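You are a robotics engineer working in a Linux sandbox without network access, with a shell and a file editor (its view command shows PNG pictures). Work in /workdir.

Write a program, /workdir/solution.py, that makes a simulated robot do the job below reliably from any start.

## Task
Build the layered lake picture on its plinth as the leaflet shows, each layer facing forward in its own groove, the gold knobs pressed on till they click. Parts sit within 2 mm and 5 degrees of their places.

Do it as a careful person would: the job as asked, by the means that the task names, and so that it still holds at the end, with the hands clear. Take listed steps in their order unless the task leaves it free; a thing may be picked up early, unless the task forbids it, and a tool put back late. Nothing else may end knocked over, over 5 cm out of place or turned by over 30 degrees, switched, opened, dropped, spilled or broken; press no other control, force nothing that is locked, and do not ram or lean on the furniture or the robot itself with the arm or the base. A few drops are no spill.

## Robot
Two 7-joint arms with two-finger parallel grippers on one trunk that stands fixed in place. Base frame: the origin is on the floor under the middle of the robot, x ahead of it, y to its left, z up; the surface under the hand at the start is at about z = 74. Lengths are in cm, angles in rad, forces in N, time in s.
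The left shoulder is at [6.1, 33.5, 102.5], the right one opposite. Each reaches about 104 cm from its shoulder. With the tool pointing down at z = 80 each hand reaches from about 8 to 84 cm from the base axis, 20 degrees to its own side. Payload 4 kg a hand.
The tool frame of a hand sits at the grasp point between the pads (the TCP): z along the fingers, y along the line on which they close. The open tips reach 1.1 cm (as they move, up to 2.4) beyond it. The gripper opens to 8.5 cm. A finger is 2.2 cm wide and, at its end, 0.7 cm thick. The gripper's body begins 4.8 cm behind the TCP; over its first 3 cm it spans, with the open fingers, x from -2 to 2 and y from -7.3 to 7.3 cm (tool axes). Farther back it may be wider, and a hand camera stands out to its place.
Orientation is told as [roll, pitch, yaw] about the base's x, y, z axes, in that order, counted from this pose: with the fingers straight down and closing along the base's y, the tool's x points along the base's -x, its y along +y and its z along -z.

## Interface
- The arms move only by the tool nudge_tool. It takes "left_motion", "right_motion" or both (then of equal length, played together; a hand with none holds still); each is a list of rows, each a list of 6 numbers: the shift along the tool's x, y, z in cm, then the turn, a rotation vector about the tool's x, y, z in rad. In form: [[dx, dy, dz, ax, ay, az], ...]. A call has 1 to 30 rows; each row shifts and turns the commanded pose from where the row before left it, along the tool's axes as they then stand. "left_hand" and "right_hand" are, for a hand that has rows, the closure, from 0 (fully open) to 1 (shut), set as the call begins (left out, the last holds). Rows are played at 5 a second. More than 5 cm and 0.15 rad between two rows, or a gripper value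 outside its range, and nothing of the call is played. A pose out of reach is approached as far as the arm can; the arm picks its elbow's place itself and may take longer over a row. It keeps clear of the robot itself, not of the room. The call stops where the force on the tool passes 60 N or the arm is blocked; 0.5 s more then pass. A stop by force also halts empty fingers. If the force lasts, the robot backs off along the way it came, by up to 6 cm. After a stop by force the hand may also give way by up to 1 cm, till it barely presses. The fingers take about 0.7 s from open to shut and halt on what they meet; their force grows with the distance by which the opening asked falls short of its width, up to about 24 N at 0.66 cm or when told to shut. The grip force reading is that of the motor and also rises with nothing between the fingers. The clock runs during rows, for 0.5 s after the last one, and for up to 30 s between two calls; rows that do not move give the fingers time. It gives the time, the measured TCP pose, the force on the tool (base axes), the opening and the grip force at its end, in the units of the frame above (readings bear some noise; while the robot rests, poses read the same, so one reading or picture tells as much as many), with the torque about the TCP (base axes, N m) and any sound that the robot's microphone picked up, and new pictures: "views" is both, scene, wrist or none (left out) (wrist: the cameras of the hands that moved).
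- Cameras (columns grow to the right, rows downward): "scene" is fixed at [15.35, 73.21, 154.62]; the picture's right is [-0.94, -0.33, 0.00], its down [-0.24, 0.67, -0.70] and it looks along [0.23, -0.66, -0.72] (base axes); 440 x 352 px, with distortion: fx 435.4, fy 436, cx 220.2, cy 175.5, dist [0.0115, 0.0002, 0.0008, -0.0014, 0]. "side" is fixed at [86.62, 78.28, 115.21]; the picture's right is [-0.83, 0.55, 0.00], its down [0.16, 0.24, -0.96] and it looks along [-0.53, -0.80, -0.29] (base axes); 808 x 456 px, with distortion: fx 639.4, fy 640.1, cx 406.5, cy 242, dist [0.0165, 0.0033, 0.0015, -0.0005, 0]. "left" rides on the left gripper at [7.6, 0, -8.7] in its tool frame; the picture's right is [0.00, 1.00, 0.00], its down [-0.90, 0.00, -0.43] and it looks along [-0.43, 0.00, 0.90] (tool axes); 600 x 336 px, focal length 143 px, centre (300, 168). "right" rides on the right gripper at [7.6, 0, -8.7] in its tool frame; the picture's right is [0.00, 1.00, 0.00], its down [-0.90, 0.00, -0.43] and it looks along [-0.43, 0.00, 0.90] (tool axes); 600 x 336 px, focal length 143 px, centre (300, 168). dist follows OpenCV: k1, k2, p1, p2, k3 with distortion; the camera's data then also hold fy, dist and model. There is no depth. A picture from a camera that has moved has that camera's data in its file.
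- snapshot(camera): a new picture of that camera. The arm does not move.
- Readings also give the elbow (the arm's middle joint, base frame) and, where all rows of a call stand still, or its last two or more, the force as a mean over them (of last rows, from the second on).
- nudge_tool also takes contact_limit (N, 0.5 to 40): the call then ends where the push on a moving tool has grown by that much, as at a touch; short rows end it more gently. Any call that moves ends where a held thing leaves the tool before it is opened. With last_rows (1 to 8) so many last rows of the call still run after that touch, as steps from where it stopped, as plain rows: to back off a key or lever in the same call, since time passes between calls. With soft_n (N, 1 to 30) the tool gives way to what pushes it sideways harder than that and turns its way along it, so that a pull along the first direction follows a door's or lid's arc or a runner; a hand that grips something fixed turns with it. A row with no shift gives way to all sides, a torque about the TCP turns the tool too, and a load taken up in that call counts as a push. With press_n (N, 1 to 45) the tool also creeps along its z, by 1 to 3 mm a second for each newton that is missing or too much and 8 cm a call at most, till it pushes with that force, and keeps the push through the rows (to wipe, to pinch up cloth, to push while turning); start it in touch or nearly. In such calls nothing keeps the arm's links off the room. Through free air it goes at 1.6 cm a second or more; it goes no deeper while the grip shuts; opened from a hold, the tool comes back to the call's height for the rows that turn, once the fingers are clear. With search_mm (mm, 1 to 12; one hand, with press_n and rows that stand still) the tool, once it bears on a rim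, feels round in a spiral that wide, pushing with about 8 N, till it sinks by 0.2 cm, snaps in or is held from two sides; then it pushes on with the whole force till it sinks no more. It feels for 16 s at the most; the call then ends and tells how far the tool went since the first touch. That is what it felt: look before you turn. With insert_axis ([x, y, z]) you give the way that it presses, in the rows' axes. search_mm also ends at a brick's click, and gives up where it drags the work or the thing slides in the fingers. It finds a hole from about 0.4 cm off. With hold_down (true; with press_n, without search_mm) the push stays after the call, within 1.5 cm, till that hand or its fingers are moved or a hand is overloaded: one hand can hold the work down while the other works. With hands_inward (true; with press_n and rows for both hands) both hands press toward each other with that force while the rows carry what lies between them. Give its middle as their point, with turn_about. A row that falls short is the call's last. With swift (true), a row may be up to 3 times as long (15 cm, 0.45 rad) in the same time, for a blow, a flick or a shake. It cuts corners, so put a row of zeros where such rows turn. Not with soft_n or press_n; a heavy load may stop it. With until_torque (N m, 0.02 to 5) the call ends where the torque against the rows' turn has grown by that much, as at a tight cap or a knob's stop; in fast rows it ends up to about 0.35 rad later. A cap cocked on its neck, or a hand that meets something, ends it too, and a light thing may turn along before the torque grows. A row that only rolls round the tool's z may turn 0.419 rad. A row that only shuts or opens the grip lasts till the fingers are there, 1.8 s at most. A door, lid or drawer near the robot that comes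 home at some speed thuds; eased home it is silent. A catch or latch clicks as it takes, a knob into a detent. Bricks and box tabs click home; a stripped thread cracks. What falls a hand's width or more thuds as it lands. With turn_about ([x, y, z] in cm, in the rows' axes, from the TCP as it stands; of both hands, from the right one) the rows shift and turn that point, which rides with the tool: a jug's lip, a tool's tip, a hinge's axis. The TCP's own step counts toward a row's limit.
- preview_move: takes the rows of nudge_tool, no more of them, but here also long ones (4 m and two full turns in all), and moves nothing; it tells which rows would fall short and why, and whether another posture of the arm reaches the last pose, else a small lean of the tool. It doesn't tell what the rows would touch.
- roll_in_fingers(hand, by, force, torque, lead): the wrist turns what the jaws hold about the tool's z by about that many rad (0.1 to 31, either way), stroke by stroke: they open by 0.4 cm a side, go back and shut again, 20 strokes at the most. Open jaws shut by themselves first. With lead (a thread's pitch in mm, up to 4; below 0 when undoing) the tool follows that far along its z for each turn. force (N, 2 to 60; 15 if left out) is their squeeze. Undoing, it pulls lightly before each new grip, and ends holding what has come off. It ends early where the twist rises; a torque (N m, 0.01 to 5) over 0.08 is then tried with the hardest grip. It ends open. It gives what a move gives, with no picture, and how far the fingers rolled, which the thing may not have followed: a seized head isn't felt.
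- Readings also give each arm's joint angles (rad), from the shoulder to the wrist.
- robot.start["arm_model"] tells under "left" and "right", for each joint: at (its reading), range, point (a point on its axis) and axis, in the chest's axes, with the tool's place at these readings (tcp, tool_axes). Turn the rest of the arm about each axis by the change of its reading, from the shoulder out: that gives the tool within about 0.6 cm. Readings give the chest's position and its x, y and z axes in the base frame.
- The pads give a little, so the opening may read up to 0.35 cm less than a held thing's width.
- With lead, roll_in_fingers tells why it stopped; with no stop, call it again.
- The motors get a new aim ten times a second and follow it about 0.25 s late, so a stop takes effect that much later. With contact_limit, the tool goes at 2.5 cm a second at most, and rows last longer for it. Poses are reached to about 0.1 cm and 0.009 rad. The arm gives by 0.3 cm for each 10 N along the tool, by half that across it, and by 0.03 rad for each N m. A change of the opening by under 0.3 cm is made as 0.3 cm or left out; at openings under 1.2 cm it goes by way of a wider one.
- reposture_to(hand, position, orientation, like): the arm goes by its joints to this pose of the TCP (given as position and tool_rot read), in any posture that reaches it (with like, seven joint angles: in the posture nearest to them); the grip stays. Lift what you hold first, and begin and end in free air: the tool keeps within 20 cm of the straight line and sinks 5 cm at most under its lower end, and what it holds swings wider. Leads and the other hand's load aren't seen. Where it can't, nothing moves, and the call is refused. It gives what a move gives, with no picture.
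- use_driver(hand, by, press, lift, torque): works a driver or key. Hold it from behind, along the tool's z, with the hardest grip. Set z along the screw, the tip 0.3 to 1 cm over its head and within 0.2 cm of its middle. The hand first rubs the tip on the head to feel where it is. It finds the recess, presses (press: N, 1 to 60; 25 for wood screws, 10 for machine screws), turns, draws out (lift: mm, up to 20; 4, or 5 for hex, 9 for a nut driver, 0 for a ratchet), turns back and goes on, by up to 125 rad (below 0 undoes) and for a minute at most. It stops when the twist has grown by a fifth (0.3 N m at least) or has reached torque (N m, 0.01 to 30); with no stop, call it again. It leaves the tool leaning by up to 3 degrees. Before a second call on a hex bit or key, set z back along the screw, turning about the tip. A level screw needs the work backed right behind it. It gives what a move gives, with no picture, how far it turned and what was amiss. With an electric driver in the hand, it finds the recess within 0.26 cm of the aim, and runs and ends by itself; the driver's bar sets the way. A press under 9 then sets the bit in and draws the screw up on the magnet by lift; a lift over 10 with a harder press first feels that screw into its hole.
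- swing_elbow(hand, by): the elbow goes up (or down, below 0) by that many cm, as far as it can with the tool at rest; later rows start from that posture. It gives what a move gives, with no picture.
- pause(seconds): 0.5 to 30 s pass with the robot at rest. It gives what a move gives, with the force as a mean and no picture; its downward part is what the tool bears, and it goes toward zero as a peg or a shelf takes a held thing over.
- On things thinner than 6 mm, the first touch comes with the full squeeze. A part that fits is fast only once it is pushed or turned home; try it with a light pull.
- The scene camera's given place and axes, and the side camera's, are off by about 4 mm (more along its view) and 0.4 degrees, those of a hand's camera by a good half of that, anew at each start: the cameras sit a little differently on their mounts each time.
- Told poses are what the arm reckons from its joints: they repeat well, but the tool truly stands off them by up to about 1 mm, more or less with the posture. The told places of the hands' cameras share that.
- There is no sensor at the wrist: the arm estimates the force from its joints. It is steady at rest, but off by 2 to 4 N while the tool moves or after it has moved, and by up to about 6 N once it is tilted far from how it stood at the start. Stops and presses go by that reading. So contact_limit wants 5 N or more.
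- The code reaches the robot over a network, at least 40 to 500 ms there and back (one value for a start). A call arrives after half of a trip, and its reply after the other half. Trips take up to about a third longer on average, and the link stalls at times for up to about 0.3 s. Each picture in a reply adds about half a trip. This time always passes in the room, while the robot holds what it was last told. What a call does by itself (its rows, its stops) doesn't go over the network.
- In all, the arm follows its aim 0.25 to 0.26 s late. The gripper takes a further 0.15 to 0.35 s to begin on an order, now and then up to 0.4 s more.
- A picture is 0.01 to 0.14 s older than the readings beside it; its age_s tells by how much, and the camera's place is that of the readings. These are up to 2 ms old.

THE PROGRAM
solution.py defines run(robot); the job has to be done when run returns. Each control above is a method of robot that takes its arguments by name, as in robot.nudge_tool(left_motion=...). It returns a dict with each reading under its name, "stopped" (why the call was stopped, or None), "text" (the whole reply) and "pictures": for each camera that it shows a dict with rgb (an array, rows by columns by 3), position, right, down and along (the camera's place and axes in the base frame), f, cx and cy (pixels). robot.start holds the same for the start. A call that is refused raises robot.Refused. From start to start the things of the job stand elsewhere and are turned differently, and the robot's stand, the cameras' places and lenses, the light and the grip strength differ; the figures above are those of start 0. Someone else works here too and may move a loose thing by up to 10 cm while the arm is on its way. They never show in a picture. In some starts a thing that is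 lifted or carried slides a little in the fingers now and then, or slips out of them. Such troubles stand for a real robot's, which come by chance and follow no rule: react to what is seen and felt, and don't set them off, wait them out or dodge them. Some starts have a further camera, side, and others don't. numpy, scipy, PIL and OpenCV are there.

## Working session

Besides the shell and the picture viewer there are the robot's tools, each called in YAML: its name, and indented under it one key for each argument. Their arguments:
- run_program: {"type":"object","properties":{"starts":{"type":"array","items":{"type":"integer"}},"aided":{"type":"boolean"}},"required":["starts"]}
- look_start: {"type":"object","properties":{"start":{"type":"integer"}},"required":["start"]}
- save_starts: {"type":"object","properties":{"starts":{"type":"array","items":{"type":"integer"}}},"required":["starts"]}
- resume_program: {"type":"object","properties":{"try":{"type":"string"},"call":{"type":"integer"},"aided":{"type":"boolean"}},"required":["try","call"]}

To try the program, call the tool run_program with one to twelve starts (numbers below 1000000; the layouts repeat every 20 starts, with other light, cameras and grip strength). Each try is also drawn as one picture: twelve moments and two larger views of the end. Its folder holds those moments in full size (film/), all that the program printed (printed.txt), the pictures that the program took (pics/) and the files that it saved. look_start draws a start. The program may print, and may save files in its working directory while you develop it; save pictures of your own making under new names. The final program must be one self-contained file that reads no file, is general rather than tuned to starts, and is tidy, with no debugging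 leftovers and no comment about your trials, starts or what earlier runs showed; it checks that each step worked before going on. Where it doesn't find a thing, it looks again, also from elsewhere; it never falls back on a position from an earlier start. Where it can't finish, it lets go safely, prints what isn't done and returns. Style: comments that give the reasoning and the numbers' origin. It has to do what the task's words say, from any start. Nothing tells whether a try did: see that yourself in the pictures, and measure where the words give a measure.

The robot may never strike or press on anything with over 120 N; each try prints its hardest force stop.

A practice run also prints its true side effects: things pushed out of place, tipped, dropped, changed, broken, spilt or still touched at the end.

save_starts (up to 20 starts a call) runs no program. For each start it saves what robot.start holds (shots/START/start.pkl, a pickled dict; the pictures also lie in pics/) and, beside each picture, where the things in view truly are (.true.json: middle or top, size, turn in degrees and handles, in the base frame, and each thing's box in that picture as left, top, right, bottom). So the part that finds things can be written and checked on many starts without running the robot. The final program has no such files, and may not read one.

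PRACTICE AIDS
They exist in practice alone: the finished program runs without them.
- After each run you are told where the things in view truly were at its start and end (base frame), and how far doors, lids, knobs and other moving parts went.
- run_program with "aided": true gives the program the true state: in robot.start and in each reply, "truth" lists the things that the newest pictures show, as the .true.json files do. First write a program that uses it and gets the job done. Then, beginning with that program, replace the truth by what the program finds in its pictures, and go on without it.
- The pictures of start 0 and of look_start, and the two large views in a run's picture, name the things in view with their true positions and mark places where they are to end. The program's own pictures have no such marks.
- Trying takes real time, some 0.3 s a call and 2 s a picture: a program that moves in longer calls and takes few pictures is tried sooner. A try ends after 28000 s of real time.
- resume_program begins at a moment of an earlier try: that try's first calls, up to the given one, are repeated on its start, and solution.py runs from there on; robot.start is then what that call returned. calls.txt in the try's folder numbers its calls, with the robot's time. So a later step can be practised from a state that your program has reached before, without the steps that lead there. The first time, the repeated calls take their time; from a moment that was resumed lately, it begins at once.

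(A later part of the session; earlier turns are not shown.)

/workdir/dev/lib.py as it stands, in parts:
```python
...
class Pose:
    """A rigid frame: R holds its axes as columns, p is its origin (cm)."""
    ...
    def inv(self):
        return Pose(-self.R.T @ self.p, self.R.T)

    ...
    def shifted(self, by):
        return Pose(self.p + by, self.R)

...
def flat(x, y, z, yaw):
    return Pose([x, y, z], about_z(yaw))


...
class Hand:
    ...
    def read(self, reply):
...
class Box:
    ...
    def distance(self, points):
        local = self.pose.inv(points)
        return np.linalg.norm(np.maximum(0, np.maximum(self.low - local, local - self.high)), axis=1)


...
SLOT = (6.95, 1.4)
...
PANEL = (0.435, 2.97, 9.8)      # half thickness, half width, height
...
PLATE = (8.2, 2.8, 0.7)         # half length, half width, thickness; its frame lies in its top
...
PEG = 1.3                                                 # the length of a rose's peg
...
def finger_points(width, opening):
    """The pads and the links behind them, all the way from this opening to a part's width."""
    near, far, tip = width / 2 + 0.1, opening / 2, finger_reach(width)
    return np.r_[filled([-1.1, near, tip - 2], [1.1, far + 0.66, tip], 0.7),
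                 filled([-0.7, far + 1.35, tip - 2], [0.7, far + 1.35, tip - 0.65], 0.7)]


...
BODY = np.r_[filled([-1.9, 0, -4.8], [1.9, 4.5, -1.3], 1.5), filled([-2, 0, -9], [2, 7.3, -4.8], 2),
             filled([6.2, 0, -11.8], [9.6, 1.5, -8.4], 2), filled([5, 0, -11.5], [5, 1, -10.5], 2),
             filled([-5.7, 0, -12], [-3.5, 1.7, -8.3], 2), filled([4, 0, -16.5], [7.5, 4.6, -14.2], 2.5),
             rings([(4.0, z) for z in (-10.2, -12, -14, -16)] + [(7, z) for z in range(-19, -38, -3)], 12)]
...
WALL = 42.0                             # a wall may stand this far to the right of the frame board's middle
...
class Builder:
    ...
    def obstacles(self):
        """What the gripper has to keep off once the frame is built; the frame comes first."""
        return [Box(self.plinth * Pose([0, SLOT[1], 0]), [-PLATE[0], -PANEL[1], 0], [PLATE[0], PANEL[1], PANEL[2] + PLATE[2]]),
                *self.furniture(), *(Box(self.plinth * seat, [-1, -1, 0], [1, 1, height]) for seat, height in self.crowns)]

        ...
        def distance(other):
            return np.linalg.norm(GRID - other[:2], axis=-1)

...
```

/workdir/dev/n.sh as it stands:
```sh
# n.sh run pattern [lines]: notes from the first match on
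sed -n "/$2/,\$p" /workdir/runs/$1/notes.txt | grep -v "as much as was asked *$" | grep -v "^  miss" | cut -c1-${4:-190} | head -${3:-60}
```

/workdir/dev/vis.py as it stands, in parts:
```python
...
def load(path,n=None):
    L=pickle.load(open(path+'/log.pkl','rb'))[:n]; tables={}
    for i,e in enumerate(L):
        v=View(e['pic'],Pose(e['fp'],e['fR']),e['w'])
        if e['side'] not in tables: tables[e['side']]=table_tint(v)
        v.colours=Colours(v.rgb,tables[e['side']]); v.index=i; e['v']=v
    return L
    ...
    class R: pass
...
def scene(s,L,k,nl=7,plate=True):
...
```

run_program:
  starts: [420,421,424,427,428,431,434,435,439,426,422,425]
  aided: true

```text
start 420: the program ran to its end; ended at 634 s after 355 calls; force stops 0; side effects: none; picture: runs/033_start420/film.png
truly, at the start (base frame, cm): picture plinth middle [31.8, 3.7, 75.2], turned 86.0 degrees; grooved frame side middle [46.5, -16.2, 81.5], turned -90.0 degrees; grooved frame side middle [46.5, -23.2, 81.5], turned -90.0 degrees; window mount middle [30.6, 27.7, 79.6], turned -91.0 degrees; reeds layer middle [38.2, 27.5, 79.6], turned -91.0 degrees; boat layer middle [45.8, 27.3, 79.6], turned -91.0 degrees; lake layer middle [26.8, 27.8, 79.6], turned -91.0 degrees; pines layer middle [49.6, 27.2, 79.6], turned -91.0 degrees; mountain layer middle [34.4, 27.6, 79.6], turned -91.0 degrees; sky layer middle [42.0, 27.4, 79.6], turned -91.0 degrees; open top plate middle [39.0, -31.3, 75.9], turned 0.0 degrees; pegged paper rose middle [27.6, -26.4, 76.1], turned -43.0 degrees; pegged paper rose middle [32.4, -9.2, 75.3], turned 166.0 degrees; gold knob middle [38.6, -25.0, 75.8], turned -116.0 degrees; gold knob middle [32.4, -25.3, 75.8], turned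 178.0 degrees; picture layer board middle [38.2, 27.5, 75.0], turned -91.0 degrees
truly, at the end (base frame, cm): picture plinth middle [32.0, 4.1, 75.2], turned 82.0 degrees; grooved frame side middle [31.6, 10.9, 81.5], turned -98.0 degrees; grooved frame side middle [29.7, -2.3, 81.5], turned 82.0 degrees; window mount middle [33.0, 3.9, 81.2], turned 82.0 degrees; reeds layer middle [32.2, 4.0, 81.2], turned 82.0 degrees; boat layer middle [31.4, 4.2, 81.2], turned 82.0 degrees; lake layer middle [30.6, 4.3, 81.2], turned 82.0 degrees; pines layer middle [29.8, 4.4, 81.2], turned 82.0 degrees; mountain layer middle [29.0, 4.5, 81.2], turned 82.0 degrees; sky layer middle [28.2, 4.6, 81.2], turned 82.0 degrees; open top plate middle [30.6, 4.3, 86.5], turned 82.0 degrees; pegged paper rose middle [35.0, -0.4, 76.4], turned 24.0 degrees; pegged paper rose middle [36.1, 7.6, 76.4], turned -113.0 degrees; gold knob middle [29.6, -2.6, 87.9], turned -87.0 degrees; gold knob middle [31.6, 11.2, 87.9], turned -136.0 degrees; cardboard base middle [39.7, -44.3, 74.5], turned 96.0 degrees
The lake picture is built.

start 421: the program ran to its end; ended at 671 s after 338 calls; force stops 0; side effects: none; picture: runs/033_start421/film.png
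truly, at the start (base frame, cm): picture plinth middle [55.5, 1.6, 75.2], turned 80.0 degrees; grooved frame side middle [61.5, -16.3, 81.5], turned -90.0 degrees; grooved frame side middle [61.5, -23.3, 81.5], turned -90.0 degrees; window mount middle [45.2, 28.3, 79.6], turned -92.0 degrees; reeds layer middle [52.8, 28.1, 79.6], turned -92.0 degrees; boat layer middle [60.4, 27.9, 79.6], turned -92.0 degrees; lake layer middle [41.4, 28.4, 79.6], turned -92.0 degrees; pines layer middle [64.2, 27.8, 79.6], turned -92.0 degrees; mountain layer middle [49.0, 28.2, 79.6], turned -92.0 degrees; sky layer middle [56.6, 28.0, 79.6], turned -92.0 degrees; open top plate middle [54.0, -31.3, 75.9], turned 0.0 degrees; pegged paper rose middle [46.0, -15.5, 76.1], turned -56.0 degrees; pegged paper rose middle [40.1, -28.7, 76.1], turned -170.0 degrees; gold knob middle [52.9, -11.4, 75.8], turned -52.0 degrees; gold knob middle [40.9, -20.1, 75.8], turned 16.0 degrees; picture frame board middle [54.0, -23.5, 75.2], turned -90.0 degrees
truly, at the end (base frame, cm): picture plinth middle [55.4, 1.4, 75.2], turned 80.0 degrees; grooved frame side middle [55.2, 8.3, 81.5], turned -100.0 degrees; grooved frame side middle [52.8, -4.9, 81.5], turned 80.0 degrees; window mount middle [56.4, 1.3, 81.2], turned 80.0 degrees; reeds layer middle [55.6, 1.4, 81.2], turned 80.0 degrees; boat layer middle [54.8, 1.6, 81.2], turned 80.0 degrees; lake layer middle [54.1, 1.7, 81.2], turned 80.0 degrees; pines layer middle [53.3, 1.9, 81.2], turned 80.0 degrees; mountain layer middle [52.4, 2.0, 81.2], turned 80.0 degrees; sky layer middle [51.7, 2.2, 81.2], turned 80.0 degrees; open top plate middle [54.0, 1.7, 86.5], turned 80.0 degrees; pegged paper rose middle [58.2, -3.2, 76.4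], turned -55.0 degrees; pegged paper rose middle [59.7, 4.7, 76.4], turned -122.0 degrees; gold knob middle [52.8, -5.1, 87.9], turned -47.0 degrees; gold knob middle [55.3, 8.5, 87.9], turned 41.0 degrees; cardboard base middle [55.2, -43.9, 74.5], turned 92.0 degrees
The lake picture is built.

start 424: the program ran to its end; ended at 671 s after 395 calls; force stops 0; side effects: none; picture: runs/033_start424/film.png
truly, at the start (base frame, cm): picture plinth middle [42.7, -3.2, 75.2], turned 119.0 degrees; grooved frame side middle [46.5, -22.0, 81.5], turned -91.0 degrees; grooved frame side middle [46.4, -29.0, 81.5], turned -91.0 degrees; window mount middle [31.4, 23.5, 79.6], turned -90.0 degrees; reeds layer middle [39.0, 23.5, 79.6], turned -90.0 degrees; boat layer middle [46.6, 23.5, 79.6], turned -90.0 degrees; lake layer middle [27.6, 23.5, 79.6], turned -90.0 degrees; pines layer middle [50.4, 23.5, 79.6], turned -90.0 degrees; mountain layer middle [35.2, 23.5, 79.6], turned -90.0 degrees; sky layer middle [42.8, 23.5, 79.6], turned -90.0 degrees; open top plate middle [38.8, -36.9, 75.9], turned -1.0 degrees; pegged paper rose middle [30.1, -19.9, 76.4], turned -35.0 degrees; pegged paper rose middle [40.1, -23.4, 76.1], turned 178.0 degrees; gold knob middle [26.5, -30.8, 75.8], turned 90.0 degrees; gold knob middle [29.0, -10.8, 75.0], turned 160.0 degrees; lake picture leaflet middle [67.5, -10.8, 87.3], turned -82.0 degrees
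truly, at the end (base frame, cm): picture plinth middle [42.6, -3.2, 75.2], turned 119.0 degrees; grooved frame side middle [38.1, 2.0, 81.5], turned -61.0 degrees; grooved frame side middle [44.6, -9.7, 81.5], turned 119.0 degrees; window mount middle [43.5, -2.7, 81.2], turned 119.0 degrees; reeds layer middle [42.7, -3.1, 81.2], turned 119.0 degrees; boat layer middle [42.1, -3.5, 81.2], turned 119.0 degrees; lake layer middle [41.3, -3.8, 81.2], turned 119.0 degrees; pines layer middle [40.7, -4.3, 81.2], turned 119.0 degrees; mountain layer middle [40.0, -4.7, 81.2], turned 119.0 degrees; sky layer middle [39.3, -5.0, 81.2], turned 119.0 degrees; open top plate middle [41.4, -3.9, 86.5], turned 119.0 degrees; pegged paper rose middle [47.7, -5.0, 76.4], turned 100.0 degrees; pegged paper rose middle [43.8, 2.0, 76.4], turned -136.0 degrees; gold knob middle [38.0, 2.2, 87.9], turned -158.0 degrees; gold knob middle [44.8, -10.0, 87.9], turned 151.0 degrees; cardboard base middle [38.4, -49.3, 74.5], turned 91.0 degrees
!! set_knob the gold knob isn't where it was
!! set_rose the fingers closed to 1.88 cm, not 2.20
The lake picture is built.

start 427: the program ran to its end; ended at 1033 s after 488 calls; force stops 0; side effects: none; picture: runs/033_start427/film.png
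truly, at the start (base frame, cm): picture plinth middle [42.9, -12.8, 75.2], turned 57.0 degrees; grooved frame side middle [51.9, -31.2, 81.5], turned -89.0 degrees; grooved frame side middle [52.0, -38.2, 81.5], turned -89.0 degrees; window mount middle [36.4, 13.5, 79.6], turned -90.0 degrees; reeds layer middle [44.0, 13.5, 79.6], turned -90.0 degrees; boat layer middle [51.6, 13.5, 79.6], turned -90.0 degrees; lake layer middle [32.6, 13.5, 79.6], turned -90.0 degrees; pines layer middle [55.4, 13.5, 79.6], turned -90.0 degrees; mountain layer middle [40.2, 13.5, 79.6], turned -90.0 degrees; sky layer middle [47.8, 13.5, 79.6], turned -90.0 degrees; open top plate middle [44.7, -46.4, 75.9], turned 1.0 degrees; pegged paper rose middle [35.3, -36.0, 76.1], turned -10.0 degrees; pegged paper rose middle [59.0, -21.7, 75.3], turned 18.0 degrees; gold knob middle [32.6, -44.8, 75.8], turned 143.0 degrees; gold knob middle [45.6, -26.6, 75.8], turned 178.0 degrees; picture layer board middle [44.0, 13.5, 75.0], turned -90.0 degrees
truly, at the end (base frame, cm): picture plinth middle [42.8, -12.7, 75.2], turned 56.0 degrees; grooved frame side middle [45.4, -6.4, 81.5], turned -125.0 degrees; grooved frame side middle [37.9, -17.5, 81.5], turned 56.0 degrees; window mount middle [43.7, -13.3, 81.2], turned 56.0 degrees; reeds layer middle [43.0, -12.8, 81.2], turned 56.0 degrees; boat layer middle [42.3, -12.4, 81.2], turned 56.0 degrees; lake layer middle [41.6, -11.9, 81.2], turned 56.0 degrees; pines layer middle [41.0, -11.5, 81.2], turned 56.0 degrees; mountain layer middle [40.3, -11.0, 81.2], turned 56.0 degrees; sky layer middle [39.7, -10.6, 81.2], turned 56.0 degrees; open top plate middle [41.6, -12.0, 86.5], turned 55.0 degrees; pegged paper rose middle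 [43.5, -18.1, 76.4], turned 69.0 degrees; pegged paper rose middle [48.0, -11.4, 76.4], turned 160.0 degrees; gold knob middle [45.6, -6.2, 87.9], turned -159.0 degrees; gold knob middle [37.7, -17.7, 87.9], turned -163.0 degrees; cardboard base middle [43.5, -59.5, 74.5], turned 93.0 degrees
!! set_layer the part slipped out of the left hand
!! set_layer the part slipped out of the left hand
!! set_layer out of the right hand's reach
The lake picture is built.

start 428: the program ran to its end; ended at 807 s after 431 calls; force stops 0; side effects: none; picture: runs/033_start428/film.png
truly, at the start (base frame, cm): picture plinth middle [52.0, -2.4, 75.2], turned -83.0 degrees; grooved frame side middle [56.5, -21.3, 81.5], turned -90.0 degrees; grooved frame side middle [56.5, -28.3, 81.5], turned -90.0 degrees; window mount middle [39.2, 23.5, 79.6], turned -88.0 degrees; reeds layer middle [46.8, 23.8, 79.6], turned -88.0 degrees; boat layer middle [54.4, 24.0, 79.6], turned -88.0 degrees; lake layer middle [35.4, 23.4, 79.6], turned -88.0 degrees; pines layer middle [58.2, 24.1, 79.6], turned -88.0 degrees; mountain layer middle [43.0, 23.6, 79.6], turned -88.0 degrees; sky layer middle [50.6, 23.9, 79.6], turned -88.0 degrees; open top plate middle [49.0, -36.3, 75.9], turned 0.0 degrees; pegged paper rose middle [47.8, -25.7, 76.1], turned 95.0 degrees; pegged paper rose middle [34.1, -21.6, 75.3], turned -17.0 degrees; gold knob middle [38.0, -10.4, 75.0], turned 126.0 degrees; gold knob middle [36.0, -35.5, 75.8], turned 106.0 degrees; picture layer board middle [46.8, 23.8, 75.0], turned -88.0 degrees
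truly, at the end (base frame, cm): picture plinth middle [52.0, -2.4, 75.2], turned -83.0 degrees; grooved frame side middle [52.6, 4.4, 81.5], turned -83.0 degrees; grooved frame side middle [54.2, -8.9, 81.5], turned 97.0 degrees; window mount middle [51.0, -2.5, 81.2], turned -83.0 degrees; reeds layer middle [51.8, -2.4, 81.2], turned -83.0 degrees; boat layer middle [52.6, -2.3, 81.2], turned -83.0 degrees; lake layer middle [53.4, -2.2, 81.2], turned -83.0 degrees; pines layer middle [54.2, -2.1, 81.2], turned -83.0 degrees; mountain layer middle [55.0, -2.0, 81.2], turned -83.0 degrees; sky layer middle [55.8, -1.9, 81.2], turned -83.0 degrees; open top plate middle [53.4, -2.2, 86.5], turned 97.0 degrees; pegged paper rose middle [47.9, 1.1, 76.4], turned 144.0 degrees; pegged paper rose middle [48.9, -6.8, 76.4], turned 173.0 degrees; gold knob middle [52.6, 4.7, 87.9], turned 126.0 degrees; gold knob middle [54.3, -9.1, 87.9], turned 132.0 degrees; cardboard base middle [46.1, -48.2, 74.5], turned 88.0 degrees
!! set_rose the green rose sits askew in the fingers
!! set_rose the green rose sits askew in the fingers
The lake picture is built.

start 431: the program ran to its end; ended at 487 s after 295 calls; force stops 0; side effects: none; picture: runs/033_start431/film.png
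truly, at the start (base frame, cm): picture plinth middle [37.0, -11.4, 75.2], turned 6.0 degrees; grooved frame side middle [46.7, -32.0, 81.5], turned -92.0 degrees; grooved frame side middle [46.5, -39.0, 81.5], turned -92.0 degrees; window mount middle [30.3, 12.7, 79.6], turned -99.0 degrees; reeds layer middle [37.9, 11.6, 79.6], turned -99.0 degrees; boat layer middle [45.4, 10.4, 79.6], turned -99.0 degrees; lake layer middle [26.6, 13.3, 79.6], turned -99.0 degrees; pines layer middle [49.1, 9.8, 79.6], turned -99.0 degrees; mountain layer middle [34.1, 12.1, 79.6], turned -99.0 degrees; sky layer middle [41.6, 11.0, 79.6], turned -99.0 degrees; open top plate middle [38.7, -46.8, 75.9], turned -2.0 degrees; pegged paper rose middle [33.3, -39.9, 76.1], turned 63.0 degrees; pegged paper rose middle [26.9, -43.5, 76.1], turned -1.0 degrees; gold knob middle [39.9, -24.2, 75.0], turned -47.0 degrees; gold knob middle [26.1, -32.2, 75.8], turned 148.0 degrees; picture layer board middle [37.9, 11.6, 75.0], turned -99.0 degrees
truly, at the end (base frame, cm): picture plinth middle [37.0, -11.4, 75.2], turned 6.0 degrees; grooved frame side middle [43.6, -9.3, 81.5], turned -174.0 degrees; grooved frame side middle [30.2, -10.7, 81.5], turned 6.0 degrees; window mount middle [37.2, -12.4, 81.2], turned 6.0 degrees; reeds layer middle [37.1, -11.6, 81.2], turned 6.0 degrees; boat layer middle [37.0, -10.8, 81.2], turned 6.0 degrees; lake layer middle [36.9, -10.0, 81.2], turned 6.0 degrees; pines layer middle [36.9, -9.2, 81.2], turned 6.0 degrees; mountain layer middle [36.8, -8.4, 81.2], turned 6.0 degrees; sky layer middle [36.7, -7.6, 81.2], turned 6.0 degrees; open top plate middle [36.9, -10.0, 86.6], turned 6.0 degrees; pegged paper rose middle [33.3, -39.9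, 76.1], turned 63.0 degrees; pegged paper rose middle [26.9, -43.5, 76.1], turned -1.0 degrees; gold knob middle [29.9, -10.8, 87.9], turned -24.0 degrees; gold knob middle [43.9, -9.3, 88.1], turned 164.0 degrees; cardboard base middle [39.0, -58.9, 74.5], turned 90.0 degrees
Stopped: the knob doesn't click. Not done: the right knob, the green rose, the pink rose.

start 434: the program ran to its end; ended at 613 s after 338 calls; force stops 0; side effects: none; picture: runs/033_start434/film.png
truly, at the start (base frame, cm): picture plinth middle [50.0, 1.8, 75.2], turned 177.0 degrees; grooved frame side middle [61.5, -16.2, 81.5], turned -90.0 degrees; grooved frame side middle [61.5, -23.2, 81.5], turned -90.0 degrees; window mount middle [46.4, 27.3, 79.6], turned -82.0 degrees; reeds layer middle [53.9, 28.3, 79.6], turned -82.0 degrees; boat layer middle [61.4, 29.3, 79.6], turned -82.0 degrees; lake layer middle [42.6, 26.8, 79.6], turned -82.0 degrees; pines layer middle [65.2, 29.8, 79.6], turned -82.0 degrees; mountain layer middle [50.1, 27.8, 79.6], turned -82.0 degrees; sky layer middle [57.7, 28.8, 79.6], turned -82.0 degrees; open top plate middle [54.0, -31.3, 75.9], turned 0.0 degrees; pegged paper rose middle [52.9, -10.3, 75.3], turned 143.0 degrees; pegged paper rose middle [41.3, -27.0, 76.1], turned 56.0 degrees; gold knob middle [41.8, -10.0, 75.0], turned -159.0 degrees; gold knob middle [54.9, -21.0, 75.8], turned 40.0 degrees; picture layer board middle [53.9, 28.3, 75.0], turned -82.0 degrees
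truly, at the end (base frame, cm): picture plinth middle [50.0, 1.7, 75.2], turned 176.0 degrees; grooved frame side middle [43.3, 0.7, 81.5], turned -4.0 degrees; grooved frame side middle [56.6, -0.1, 81.5], turned 176.0 degrees; window mount middle [50.2, 2.7, 81.2], turned 176.0 degrees; reeds layer middle [50.1, 1.9, 81.2], turned 176.0 degrees; boat layer middle [50.1, 1.1, 81.2], turned 176.0 degrees; lake layer middle [50.0, 0.3, 81.2], turned 177.0 degrees; pines layer middle [50.0, -0.5, 81.2], turned 176.0 degrees; mountain layer middle [49.9, -1.3, 81.2], turned 176.0 degrees; sky layer middle [49.9, -2.1, 81.2], turned 176.0 degrees; open top plate middle [49.9, 0.2, 86.5], turned -4.0 degrees; pegged paper rose middle [54.2, 5.0, 76.4], turned -80.0 degrees; pegged paper rose middle [46.2, 5.5, 76.4], turned 72.0 degrees; gold knob middle [43.0, 0.7, 87.9], turned -145.0 degrees; gold knob middle [56.9, -0.2, 87.9], turned 54.0 degrees; cardboard base middle [51.4, -44.4, 74.5], turned 95.0 degrees
The lake picture is built.

start 435: the program ran to its end; ended at 654 s after 367 calls; force stops 0; side effects: none; picture: runs/033_start435/film.png
truly, at the start (base frame, cm): picture plinth middle [38.6, 9.6, 75.2], turned 9.0 degrees; grooved frame side middle [46.5, -11.3, 81.5], turned -90.0 degrees; grooved frame side middle [46.5, -18.3, 81.5], turned -90.0 degrees; window mount middle [30.8, 32.2, 79.6], turned -94.0 degrees; reeds layer middle [38.4, 31.7, 79.6], turned -94.0 degrees; boat layer middle [46.0, 31.1, 79.6], turned -94.0 degrees; lake layer middle [27.0, 32.5, 79.6], turned -94.0 degrees; pines layer middle [49.8, 30.9, 79.6], turned -94.0 degrees; mountain layer middle [34.6, 32.0, 79.6], turned -94.0 degrees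; sky layer middle [42.2, 31.4, 79.6], turned -94.0 degrees; open top plate middle [39.0, -26.3, 75.9], turned 0.0 degrees; pegged paper rose middle [38.9, -4.8, 74.8], turned -22.0 degrees; pegged paper rose middle [47.1, -1.3, 75.3], turned -146.0 degrees; gold knob middle [22.6, -10.1, 74.9], turned 88.0 degrees; gold knob middle [28.5, -8.1, 75.8], turned -158.0 degrees; picture layer board middle [38.4, 31.7, 75.0], turned -94.0 degrees
truly, at the end (base frame, cm): picture plinth middle [38.6, 9.4, 75.2], turned 10.0 degrees; grooved frame side middle [45.0, 11.9, 81.5], turned -171.0 degrees; grooved frame side middle [31.8, 9.7, 81.5], turned 9.0 degrees; window mount middle [30.8, 32.2, 79.6], turned -94.0 degrees; reeds layer middle [38.4, 31.7, 79.6], turned -94.0 degrees; boat layer middle [46.0, 31.1, 79.6], turned -94.0 degrees; lake layer middle [37.1, 17.4, 78.8], turned 5.0 degrees; pines layer middle [38.3, 11.6, 81.2], turned 10.0 degrees; mountain layer middle [38.1, 12.4, 81.2], turned 10.0 degrees; sky layer middle [38.1, 13.1, 81.2], turned 10.0 degrees; open top plate middle [39.0, -26.3, 75.9], turned 0.0 degrees; pegged paper rose middle [38.9, -4.8, 74.8], turned -22.0 degrees; pegged paper rose middle [47.1, -1.3, 75.3], turned -146.0 degrees; gold knob middle [22.6, -10.1, 74.9], turned 88.0 degrees; gold knob middle [28.5, -8.1, 75.8], turned -158.0 degrees; cardboard base middle [39.3, -39.4, 74.5], turned 92.0 degrees
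!! set_layer the part slipped out of the left hand
!! set_layer the lake layer can't be gripped as it lies
!! set_layer the lake layer can't be gripped as it lies
!! set_layer the lake layer can't be gripped as it lies
!! set_layer the lake layer can't be gripped as it lies
!! set_layer the lake layer can't be gripped as it lies
!! set_layer the lake layer can't be gripped as it lies
!! set_layer the lake layer can't be gripped as it lies
!! set_layer the lake layer can't be gripped as it lies
!! set_layer the lake layer can't be gripped as it lies
!! set_layer the lake layer can't be gripped as it lies
!! set_layer the lake layer can't be gripped as it lies
Stopped: the lake layer can't be gripped as it lies. Not done: the lake layer, the boat layer, the reeds layer, the window mount, the top plate, the left knob, the right knob, the green rose, the pink rose.

start 439: the program ran to its end; ended at 659 s after 351 calls; force stops 0; side effects: none; picture: runs/033_start439/film.png
truly, at the start (base frame, cm): picture plinth middle [37.3, -6.9, 75.2], turned 3.0 degrees; grooved frame side middle [51.5, -26.2, 81.5], turned -90.0 degrees; grooved frame side middle [51.5, -33.2, 81.5], turned -90.0 degrees; window mount middle [35.0, 16.3, 79.6], turned -80.0 degrees; reeds layer middle [42.5, 17.6, 79.6], turned -80.0 degrees; boat layer middle [50.0, 18.9, 79.6], turned -80.0 degrees; lake layer middle [31.3, 15.6, 79.6], turned -80.0 degrees; pines layer middle [53.7, 19.5, 79.6], turned -80.0 degrees; mountain layer middle [38.7, 16.9, 79.6], turned -80.0 degrees; sky layer middle [46.2, 18.2, 79.6], turned -80.0 degrees; open top plate middle [44.0, -41.3, 75.9], turned 0.0 degrees; pegged paper rose middle [51.8, -16.9, 75.3], turned -73.0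 degrees; pegged paper rose middle [29.8, -18.1, 75.3], turned -117.0 degrees; gold knob middle [32.0, -38.7, 75.8], turned 88.0 degrees; gold knob middle [37.6, -35.2, 75.8], turned -36.0 degrees; picture frame board middle [44.0, -33.5, 75.2], turned -90.0 degrees
truly, at the end (base frame, cm): picture plinth middle [37.2, -6.9, 75.2], turned 3.0 degrees; grooved frame side middle [30.5, -5.9, 81.5], turned 3.0 degrees; grooved frame side middle [43.8, -5.1, 81.5], turned -177.0 degrees; window mount middle [37.3, -7.9, 81.2], turned 3.0 degrees; reeds layer middle [37.2, -7.1, 81.2], turned 3.0 degrees; boat layer middle [37.2, -6.3, 81.2], turned 3.0 degrees; lake layer middle [37.2, -5.5, 81.2], turned 3.0 degrees; pines layer middle [37.1, -4.7, 81.2], turned 3.0 degrees; mountain layer middle [37.1, -3.9, 81.2], turned 3.0 degrees; sky layer middle [37.0, -3.1, 81.2], turned 3.0 degrees; open top plate middle [37.1, -5.6, 86.5], turned 3.0 degrees; pegged paper rose middle [33.3, -10.8, 76.4], turned -102.0 degrees; pegged paper rose middle [41.4, -10.3, 76.4], turned -155.0 degrees; gold knob middle [44.1, -5.1, 87.9], turned 126.0 degrees; gold knob middle [30.2, -5.9, 87.9], turned 21.0 degrees; cardboard base middle [47.9, -54.0, 74.5], turned 87.0 degrees
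The lake picture is built.

start 426: the program ran to its end; ended at 810 s after 420 calls; force stops 0; side effects: none; picture: runs/033_start426/film.png
truly, at the start (base frame, cm): picture plinth middle [55.6, 3.3, 75.2], turned 14.0 degrees; grooved frame side middle [60.3, -16.6, 81.5], turned -91.0 degrees; grooved frame side middle [60.1, -23.6, 81.5], turned -91.0 degrees; window mount middle [44.2, 26.6, 79.6], turned -93.0 degrees; reeds layer middle [51.8, 26.3, 79.6], turned -93.0 degrees; boat layer middle [59.4, 25.9, 79.6], turned -93.0 degrees; lake layer middle [40.4, 26.8, 79.6], turned -93.0 degrees; pines layer middle [63.2, 25.7, 79.6], turned -93.0 degrees; mountain layer middle [48.0, 26.4, 79.6], turned -93.0 degrees; sky layer middle [55.6, 26.1, 79.6], turned -93.0 degrees; open top plate middle [52.4, -31.4, 75.9], turned -1.0 degrees; pegged paper rose middle [49.5, -9.8, 74.8], turned 55.0 degrees; pegged paper rose middle [39.1, -25.8, 76.1], turned 37.0 degrees; gold knob middle [56.9, -9.7, 74.9], turned 174.0 degrees; gold knob middle [44.3, -9.8, 74.9], turned -2.0 degrees; picture frame board middle [52.6, -23.6, 75.2], turned -91.0 degrees
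truly, at the end (base frame, cm): picture plinth middle [55.6, 3.3, 75.2], turned 14.0 degrees; grooved frame side middle [61.8, 6.3, 81.5], turned -166.0 degrees; grooved frame side middle [48.8, 3.1, 81.5], turned 14.0 degrees; window mount middle [55.9, 2.3, 81.2], turned 14.0 degrees; reeds layer middle [55.7, 3.1, 81.2], turned 14.0 degrees; boat layer middle [55.5, 3.9, 81.2], turned 14.0 degrees; lake layer middle [55.3, 4.7, 81.2], turned 14.0 degrees; pines layer middle [55.1, 5.5, 81.2], turned 14.0 degrees; mountain layer middle [54.9, 6.2, 81.2], turned 14.0 degrees; sky layer middle [54.8, 7.0, 81.2], turned 14.0 degrees; open top plate middle [55.2, 4.7, 86.5], turned 14.0 degrees; pegged paper rose middle [52.6, -1.1, 76.4], turned 67.0 degrees; pegged paper rose middle [60.3, 0.8, 76.4], turned 59.0 degrees; gold knob middle [48.5, 3.0, 87.9], turned -96.0 degrees; gold knob middle [62.0, 6.4, 87.9], turned 58.0 degrees; cardboard base middle [52.7, -44.3, 74.5], turned 88.0 degrees
The lake picture is built.

start 422: the program ran to its end; ended at 839 s after 460 calls; force stops 0; side effects: none; picture: runs/033_start422/film.png
truly, at the start (base frame, cm): picture plinth middle [39.2, 2.7, 75.2], turned 52.0 degrees; grooved frame side middle [51.5, -16.3, 81.5], turned -90.0 degrees; grooved frame side middle [51.5, -23.3, 81.5], turned -90.0 degrees; window mount middle [34.7, 27.9, 79.6], turned -88.0 degrees; reeds layer middle [42.3, 28.2, 79.6], turned -88.0 degrees; boat layer middle [49.9, 28.5, 79.6], turned -88.0 degrees; lake layer middle [30.9, 27.8, 79.6], turned -88.0 degrees; pines layer middle [53.7, 28.7, 79.6], turned -88.0 degrees; mountain layer middle [38.5, 28.1, 79.6], turned -88.0 degrees; sky layer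 middle [46.1, 28.4, 79.6], turned -88.0 degrees; open top plate middle [44.0, -31.3, 75.9], turned 0.0 degrees; pegged paper rose middle [32.3, -30.6, 76.1], turned 161.0 degrees; pegged paper rose middle [40.3, -16.8, 76.4], turned 44.0 degrees; gold knob middle [27.4, -25.5, 74.9], turned -102.0 degrees; gold knob middle [36.2, -9.6, 74.9], turned 178.0 degrees; picture frame board middle [44.0, -23.5, 75.2], turned -90.0 degrees
truly, at the end (base frame, cm): picture plinth middle [39.2, 2.7, 75.2], turned 53.0 degrees; grooved frame side middle [42.1, 8.9, 81.5], turned -127.0 degrees; grooved frame side middle [34.0, -1.8, 81.5], turned 53.0 degrees; window mount middle [40.0, 2.1, 81.2], turned 53.0 degrees; reeds layer middle [39.4, 2.6, 81.2], turned 53.0 degrees; boat layer middle [38.7, 3.1, 81.2], turned 53.0 degrees; lake layer middle [38.1, 3.6, 81.2], turned 53.0 degrees; pines layer middle [37.5, 4.1, 81.2], turned 53.0 degrees; mountain layer middle [36.8, 4.6, 81.2], turned 53.0 degrees; sky layer middle [36.2, 5.1, 81.2], turned 53.0 degrees; open top plate middle [38.1, 3.6, 86.5], turned 53.0 degrees; pegged paper rose middle [39.6, -2.7, 76.4], turned -140.0 degrees; pegged paper rose middle [44.4, 3.7, 76.4], turned -83.0 degrees; gold knob middle [42.3, 9.1, 87.9], turned -86.0 degrees; gold knob middle [33.9, -2.0, 87.9], turned 84.0 degrees; cardboard base middle [47.4, -43.3, 74.5], turned 88.0 degrees
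The lake picture is built.

start 425: the program ran to its end; ended at 1205 s after 512 calls; force stops 0; side effects: none; picture: runs/033_start425/film.png
truly, at the start (base frame, cm): picture plinth middle [31.9, 0.8, 75.2], turned 104.0 degrees; grooved frame side middle [46.5, -16.3, 81.5], turned -90.0 degrees; grooved frame side middle [46.5, -23.3, 81.5], turned -90.0 degrees; window mount middle [30.7, 28.1, 79.6], turned -93.0 degrees; reeds layer middle [38.3, 27.7, 79.6], turned -93.0 degrees; boat layer middle [45.9, 27.3, 79.6], turned -93.0 degrees; lake layer middle [26.9, 28.4, 79.6], turned -93.0 degrees; pines layer middle [49.7, 27.1, 79.6], turned -93.0 degrees; mountain layer middle [34.5, 27.9, 79.6], turned -93.0 degrees; sky layer middle [42.1, 27.5, 79.6], turned -93.0 degrees; open top plate middle [39.0, -31.3, 75.9], turned 0.0 degrees; pegged paper rose middle [27.3, -31.0, 76.1], turned 117.0 degrees; pegged paper rose middle [31.4, -19.3, 76.1], turned -130.0 degrees; gold knob middle [40.3, -20.5, 75.8], turned -81.0 degrees; gold knob middle [49.0, -6.2, 75.0], turned 83.0 degrees; lake picture leaflet middle [69.4, -0.3, 87.3], turned -97.0 degrees
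truly, at the end (base frame, cm): picture plinth middle [32.2, 0.8, 75.2], turned 99.0 degrees; grooved frame side middle [29.7, 7.2, 81.5], turned -81.0 degrees; grooved frame side middle [31.9, -6.1, 81.5], turned 99.0 degrees; window mount middle [33.1, 0.9, 81.2], turned 100.0 degrees; reeds layer middle [32.4, 0.9, 81.2], turned 100.0 degrees; boat layer middle [31.6, 0.7, 81.2], turned 100.0 degrees; lake layer middle [30.8, 0.6, 81.2], turned 100.0 degrees; pines layer middle [30.0, 0.4, 81.2], turned 100.0 degrees; mountain layer middle [29.2, 0.3, 81.2], turned 100.0 degrees; sky layer middle [28.4, 0.2, 81.2], turned 100.0 degrees; open top plate middle [30.8, 0.6, 86.5], turned 99.0 degrees; pegged paper rose middle [36.4, -2.6, 76.4], turned -152.0 degrees; pegged paper rose middle [35.0, 5.3, 76.4], turned -88.0 degrees; gold knob middle [31.9, -6.3, 87.9], turned -54.0 degrees; gold knob middle [29.6, 7.4, 87.9], turned 110.0 degrees; cardboard base middle [41.4, -43.9, 74.5], turned 90.0 degrees
!! set_rose the pink rose isn't in its hole
!! set_rose the pink rose sits askew in the fingers
!! set_rose the pink rose sits askew in the fingers
!! set_rose the pink rose sits askew in the fingers
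!! set_rose the pink rose sits askew in the fingers
The lake picture is built.
```

```bash
cd /workdir; sh dev/n.sh 033_start431 "== set_plate" 70 210 | grep -v "true in hand\|before grip"
```

```text
== set_plate [] right 209 t336
  plinth 55 [-0.19  0.17 -0.11] 0.12 [0.01 0.01] 134 136
  pins 55 [ 0.    0.03 -0.14] 0.06271738059859283 [0.01 0.01] 74 74
plate 57 [ 38.63 -46.77  76.18] [-0.13 -0.04 -0.12] [-0.    0.    1.22] 148 148
  gripped 5.59 31 N [ 0.01  0.   -0.02]
  pins again 59 [ 0.    0.01 -0.18] -0.26724360148200776 [0.01 0.02] 49 53
  held 59 [ 0.02 -0.04  0.01] [ 0.1  -0.35 -0.26] 148 151
  fed [0. 0. 0.] [ 0.03 -0.02 -0.1 ] 2.00 2.10
  plate depth [ 0.08 -0.01 -0.1 ]
  plinth 60 [ 0.05  0.01 -0.03] -0.05 [0.01 0.01] 236 242
== set_knob [-1] right 231 t377
  small gold knob 64 [ 39.75 -24.16  75.03] [0. 0. 1.] cost 0.54 lead 0.66
  way None [ 29.92 -10.72  86.9 ] lean 0 pick 0 put 0 False [0.   0.   1.62]
  gripped 1.85 31 N [-0.02  0.03  0.05]
  plinth 67 [-0.04 -0.02 -0.05] 0.01 [0.01 0.  ] 224 233
  plate 67 [-0.   -0.   -0.03] 0.05145976541872818 [0.01 0.  ] 169 177
  rim -0.02
  fed [0. 0. 0.] [-0.04 -0.01  0.23] 0.85 0.88
  top 0.17
   #259 t420 nudge r {'press_n': 16, 'insert_axis': [-0.0019999986666669333, -0.001999994666670933, 0.9999960000053335]} [ 30.05 -10.76  91.29] F [-0.4 -1.8 15. ] w 0.0 heard: snap 
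  pressed True [0.08 0.06 1.98]
== set_knob [1] right 260 t421
  small gold knob 69 [ 25.94 -32.15  75.84] [0. 0. 1.] cost 0.60 lead 0.57
  way None [43.71 -9.3  86.9 ] lean 15 pick 15 put 15 True [0.4  0.   1.77]
  gripped 1.89 31 N [ 0.04 -0.01  0.04]
  plinth 72 [-0.03 -0.02 -0.02] 0.00 [0.01 0.01] 212 234
  plate 72 [ 0.01 -0.    0.  ] 0.04680606843312321 [0.01 0.01] 137 158
  rim -0.06
  fed [0. 0. 0.] [0.07 0.13 0.1 ] 0.94 0.84
  top 0.21
  pressed False [0.22 0.01 1.92]
  top 0.21
  pressed False [0.23 0.01 1.94]
```

```bash
cd /workdir; sh dev/n.sh 033_start428 "== set_rose" 44 150 | grep -v "before grip\|plinth\|front"; echo; sh dev/n.sh 033_start425 "== set_rose ..pink" 90 150 | grep -v "before grip\|plinth\|front\|repos\|swing"
```

```text
== set_rose ['green rose', 1] right 299 t500
  small green rose 70 [ 34.21 -21.65  74.82] [0. 0. 1.] cost 1.15 lead 0.83
  way None [49.06 -6.87 75.65] lean 30 pick 30 put 30 True [0.   0.   1.76]
  gripped 2.20 17 N [-0.02  0.04 -0.03]
  ~true in hand 72 pegged paper rose [0.07 0.14 2.07] tilt 1
  ~true in hand 73 pegged paper rose [ 0.24 -0.09  1.99] tilt 1
  rim -0.43
!! set_rose the green rose sits askew in the fingers 320 
  ~true in hand 74 pegged paper rose [0.23 0.03 1.97] tilt 1
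   #323 t559 repos r {'hand': 'right'} [ 35.07 -21.85  98.66] F [ 0.1 -1.1  2.4] w 2.23  [ 0.25  0.45  0.01  1.62 -0.12  1.59 -0.21]
== set_rose ['green rose', 1] right 329 t576
  small green rose 78 [ 33.83 -21.41  74.99] [ 0.48 -0.31  0.82] cost 1.43 lead 0.11
  small green rose 80 [ 34.16 -21.69  74.73] [0. 0. 1.] cost 1.45 lead 0.50
  way None [49.47 -6.74 75.65] lean 30 pick 30 put 30 True [0.   0.   1.76]
  gripped 2.20 17 N [-0.02 -0.    0.  ]
  ~true in hand 82 pegged paper rose [0.06 0.11 1.93] tilt 1
  ~true in hand 83 pegged paper rose [ 0.17 -0.05  1.83] tilt 1
  rim -0.32
!! set_rose the green rose sits askew in the fingers 356 
  ~true in hand 84 pegged paper rose [ 0.17 -0.04  1.85] tilt 1
== set_rose ['green rose', 1] right 364 t653
  small green rose 88 [ 33.78 -21.5   75.07] [ 0.43 -0.38  0.82] cost 1.43 lead 0.16
  small green rose 90 [ 34.1  -21.84  74.79] [0. 0. 1.] cost 1.28 lead 0.58
  way None [49.43 -6.81 75.65] lean 22 pick 22 put 22 True [0.   0.   1.61]
  gripped 2.20 14 N [-0.05 -0.03  0.01]
  ~true in hand 92 pegged paper rose [0.01 0.08 1.87] tilt 0
  ~true in hand 93 pegged paper rose [0.37 0.03 2.29] tilt 0
  rim 0.12
   #394 t719 nudge r {'press_n': 9, 'insert_axis': [0.3792633161232639, -0.0018505763377910274, 0.9252869351776255], 'search_mm': 4} [48.34 -7.03 79.0
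  search [-0.38 -0.06  0.52] 0.90 0.82
  rose top 0.13
== set_rose ['pink rose', -1] right 400 t729
   before swing [-0.01  0.84 -1.07  1.97  1.44  0.94  1.42]
   #401 t732 swing r {'hand': 'right', 'by': 30} [48.9  -6.93 84.31] F [0.1 0.2 0.8] w 0.0 right hand out of reach, approached as far as the arm can: 
  small pink rose 96 [ 47.75 -25.67  76.02] [0. 0. 1.] cost 1.64 lead 1.21

== set_rose ['pink rose', -1] right 326 t646
  small pink rose 80 [ 27.41 -31.03  75.99] [0. 0. 1.] cost 1.60 lead 0.96
  way None [36.33 -2.37 75.65] lean 22 pick 23 put 22 True [0.   0.   1.61]
  gripped 2.28 13 N [-0.    0.02  0.05]
  ~true in hand 82 pegged paper rose [0.2  0.12 2.28] tilt 0
  ~true in hand 83 pegged paper rose [ 0.13 -0.01  2.31] tilt 0
  rim 0.06
  search [0.51 0.25 0.55] 0.81 0.76
  rose top 0.97
  pressed, top 0.94
!! set_rose the pink rose isn't in its hole 359 
== set_rose ['pink rose', -1] right 361 t727
  small pink rose 87 [36.44 -2.49 76.1 ] [0. 0. 1.] cost 1.32 lead 1.29
  way None [36.23 -2.38 75.65] lean 38 pick 38 put 37 True [0.8  0.   2.21]
  gripped 2.28 13 N [ 0.08 -0.03 -0.01]
  ~true in hand 89 pegged paper rose [ 0.88 -0.08  2.64] tilt 0
  ~true in hand 90 pegged paper rose [ 0.91 -0.01  2.57] tilt 0
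  rim -0.26
!! set_rose the pink rose sits askew in the fingers 384 
  ~true in hand 91 pegged paper rose [ 0.89 -0.02  2.64] tilt 0
== set_rose ['pink rose', -1] right 391 t823
  small pink rose 94 [36.37 -2.6  76.16] [0. 0. 1.] cost 1.41 lead 1.21
  way None [36.15 -2.55 75.65] lean 38 pick 38 put 37 True [0.8  0.   2.21]
  gripped 2.24 13 N [-0.04 -0.02  0.03]
  ~true in hand 96 pegged paper rose [ 1.09 -0.09  2.59] tilt 0
  ~true in hand 97 pegged paper rose [ 1.09 -0.05  2.57] tilt 0
  rim -0.31
!! set_rose the pink rose sits askew in the fingers 412 
  ~true in hand 98 pegged paper rose [ 1.1  -0.03  2.56] tilt 1
== set_rose ['pink rose', -1] right 419 t912
  small pink rose 101 [36.38 -2.61 76.17] [0. 0. 1.] cost 1.44 lead 1.11
  way None [36.12 -2.6  75.65] lean 38 pick 38 put 37 True [0.8  0.   2.21]
  gripped 2.24 13 N [-0.07 -0.   -0.06]
  ~true in hand 103 pegged paper rose [ 1.07 -0.04  2.7 ] tilt 1
  ~true in hand 104 pegged paper rose [ 1.08 -0.05  2.67] tilt 1
  rim -0.27
!! set_rose the pink rose sits askew in the fingers 442 
  ~true in hand 105 pegged paper rose [ 1.03 -0.01  2.71] tilt 1
== set_rose ['pink rose', -1] right 449 t1010
  small pink rose 108 [36.39 -2.67 76.18] [0. 0. 1.] cost 1.44 lead 1.14
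  way None [36.16 -2.67 75.65] lean 38 pick 38 put 37 True [0.8  0.   2.21]
  gripped 2.24 13 N [-0.03 -0.02 -0.05]
  ~true in hand 110 pegged paper rose [ 1.07 -0.04  2.63] tilt 1
  ~true in hand 111 pegged paper rose [1.1  0.02 2.64] tilt 1
  rim -0.27
!! set_rose the pink rose sits askew in the fingers 472 
  ~true in hand 112 pegged paper rose [ 1.02 -0.09  2.66] tilt 1
== set_rose ['pink rose', -1] right 479 t1096
  small pink rose 115 [36.35 -2.66 76.14] [0. 0. 1.] cost 1.36 lead 1.26
  way None [36.11 -2.65 75.65] lean 38 pick 38 put 37 True [0.8  0.   2.21]
  gripped 2.24 14 N [ 0.05 -0.01  0.02]
  ~true in hand 117 pegged paper rose [ 0.99 -0.05  2.6 ] tilt 0
  ~true in hand 118 pegged paper rose [ 0.96 -0.01  2.57] tilt 0
  rim -0.25
  search [ 0.37  0.06 -0.32] 1.37 0.45
  rose top 0.12
```

```bash
cd /workdir; for f in runs/0[23]*/notes.txt; do awk -v f=$f '/== set_knob/{k=1} /== set_rose/{k=0} k&&/way None/{match($0,/put [0-9]+/); l=substr($0,RSTART+4,RLENGTH-4)} k&&/press_n/{match($0,/press_n.: [0-9]+/); p=substr($0,RSTART+10,RLENGTH-10)} k&&/^  pressed/{print l, $2, ($2=="True"?p:"")}' $f; done | sort | uniq -c
cat > dev/t96.py <<'EOF'
exec(open('/workdir/dev/vis.py').read())
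L=load('runs/033_start425',86); b=scene(425,L,83)
b.rack_pose=b.rack_board*flat(0,0,0,np.pi/2); b.right.chain.wall=b.board.p[1]-WALL
b.crowns=[(Pose([g*SLOT[0],SLOT[1],PANEL[2]+PLATE[2]]),2.0) for g in (-1,1)]
print([ (i,e['tag']) for i,e in enumerate(L)][80:])
pose=L[83]['v'].tool; seat=b.plinth*Pose([-4,-3.5,-PEG]); print('axes in plinth frame',(b.plinth.R.T@pose.R).T)
tip=[np.interp(pose.R[2,0],[-0.26,-0.1,0.1,0.26],[1,0,0,-1]),0,2.4]
for up in (0,0.97):
    over=pose.shifted(seat([0,-0.4,2.6+up])-pose(tip)); P=np.r_[BODY,finger_points(0,0.1)]
    D=np.array([box.distance(over(P)) for box in b.obstacles()]); i,j=np.unravel_index(D.argmin(),D.shape); print(up,D.min(),i,P[j],b.plinth.inv(over(P[j])))
print([(t['centre'],t['tilt']) for t in L[85]['truth'] if 'rose' in t['name']])
v=L[84]['v']; cv2.imwrite('v/a.png',np.hstack([L[k]['v'].rgb[:,:,::-1] for k in (83,84)]))
EOF
python3 dev/t96.py; sh dev/n.sh 033_start425 "== set_rose ..pink" 20 200 | tail -9; sed -n '345,360p' runs/033_start425/calls.txt | tr '\n' ';'
```

```text
      2  False 
     18  True 16
      5  True 22
     42 0 True 16
     11 0 True 22
      2 15 False 
      4 15 True 16
      1 15 True 22
      1 22 True 16
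      1 7 True 16
      2 7 True 22
      1 7 True 30
      2 8 True 16
[(80, 'close_looks<inspect'), (81, 'take_small<fetch_small'), (82, 'close_on<take'), (83, 'hover<set_rose'), (84, 'attempt<build'), (85, 'look_down<locate')]
axes in plinth frame [[-0.   -0.92 -0.38]
 [-1.    0.   -0.  ]
 [ 0.    0.38 -0.92]]
0 0.3857129852531309 0 [-1.1   0.71  2.4 ] [-4.7  -1.96  2.1 ]
0.97 0.3857129852531309 0 [-1.1   0.71  2.4 ] [-4.7  -1.96  3.07]
[([36.4, -2.4, 76.4], 0), ([34.4, 5.3, 76.4], 0)]
  rose top 0.97
  pressed, top 0.94
!! set_rose the pink rose isn't in its hole 359 
== set_rose ['pink rose', -1] right 361 t727
  small pink rose 87 [36.44 -2.49 76.1 ] [0. 0. 1.] cost 1.32 lead 1.29
  way None [36.23 -2.38 75.65] lean 38 pick 38 put 37 True [0.8  0.   2.21]
  before grip [-0.16  0.04  0.21]
  gripped 2.28 13 N [ 0.08 -0.03 -0.01]
  ~true in hand 89 pegged paper rose [ 0.88 -0.08  2.64] tilt 0
345 683.7 s nudge_tool;346 689.6 s nudge_tool;347 690.9 s nudge_tool;348 692.6 s nudge_tool;349 710.1 s nudge_tool;350 711.8 s nudge_tool;351 712.8 s nudge_tool;352 714.4 s nudge_tool;353 715.4 s nudge_tool;354 718.0 s nudge_tool;355 719.9 s nudge_tool;356 721.1 s nudge_tool;357 722.1 s nudge_tool;358 724.2 s nudge_tool;359 725.2 s nudge_tool;360 725.6 s snapshot;[ WARN:0@2.025] global loadsave.cpp:1063 imwrite_ Unsupported depth image for selected encoder is fallbacked to CV_8U.
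```

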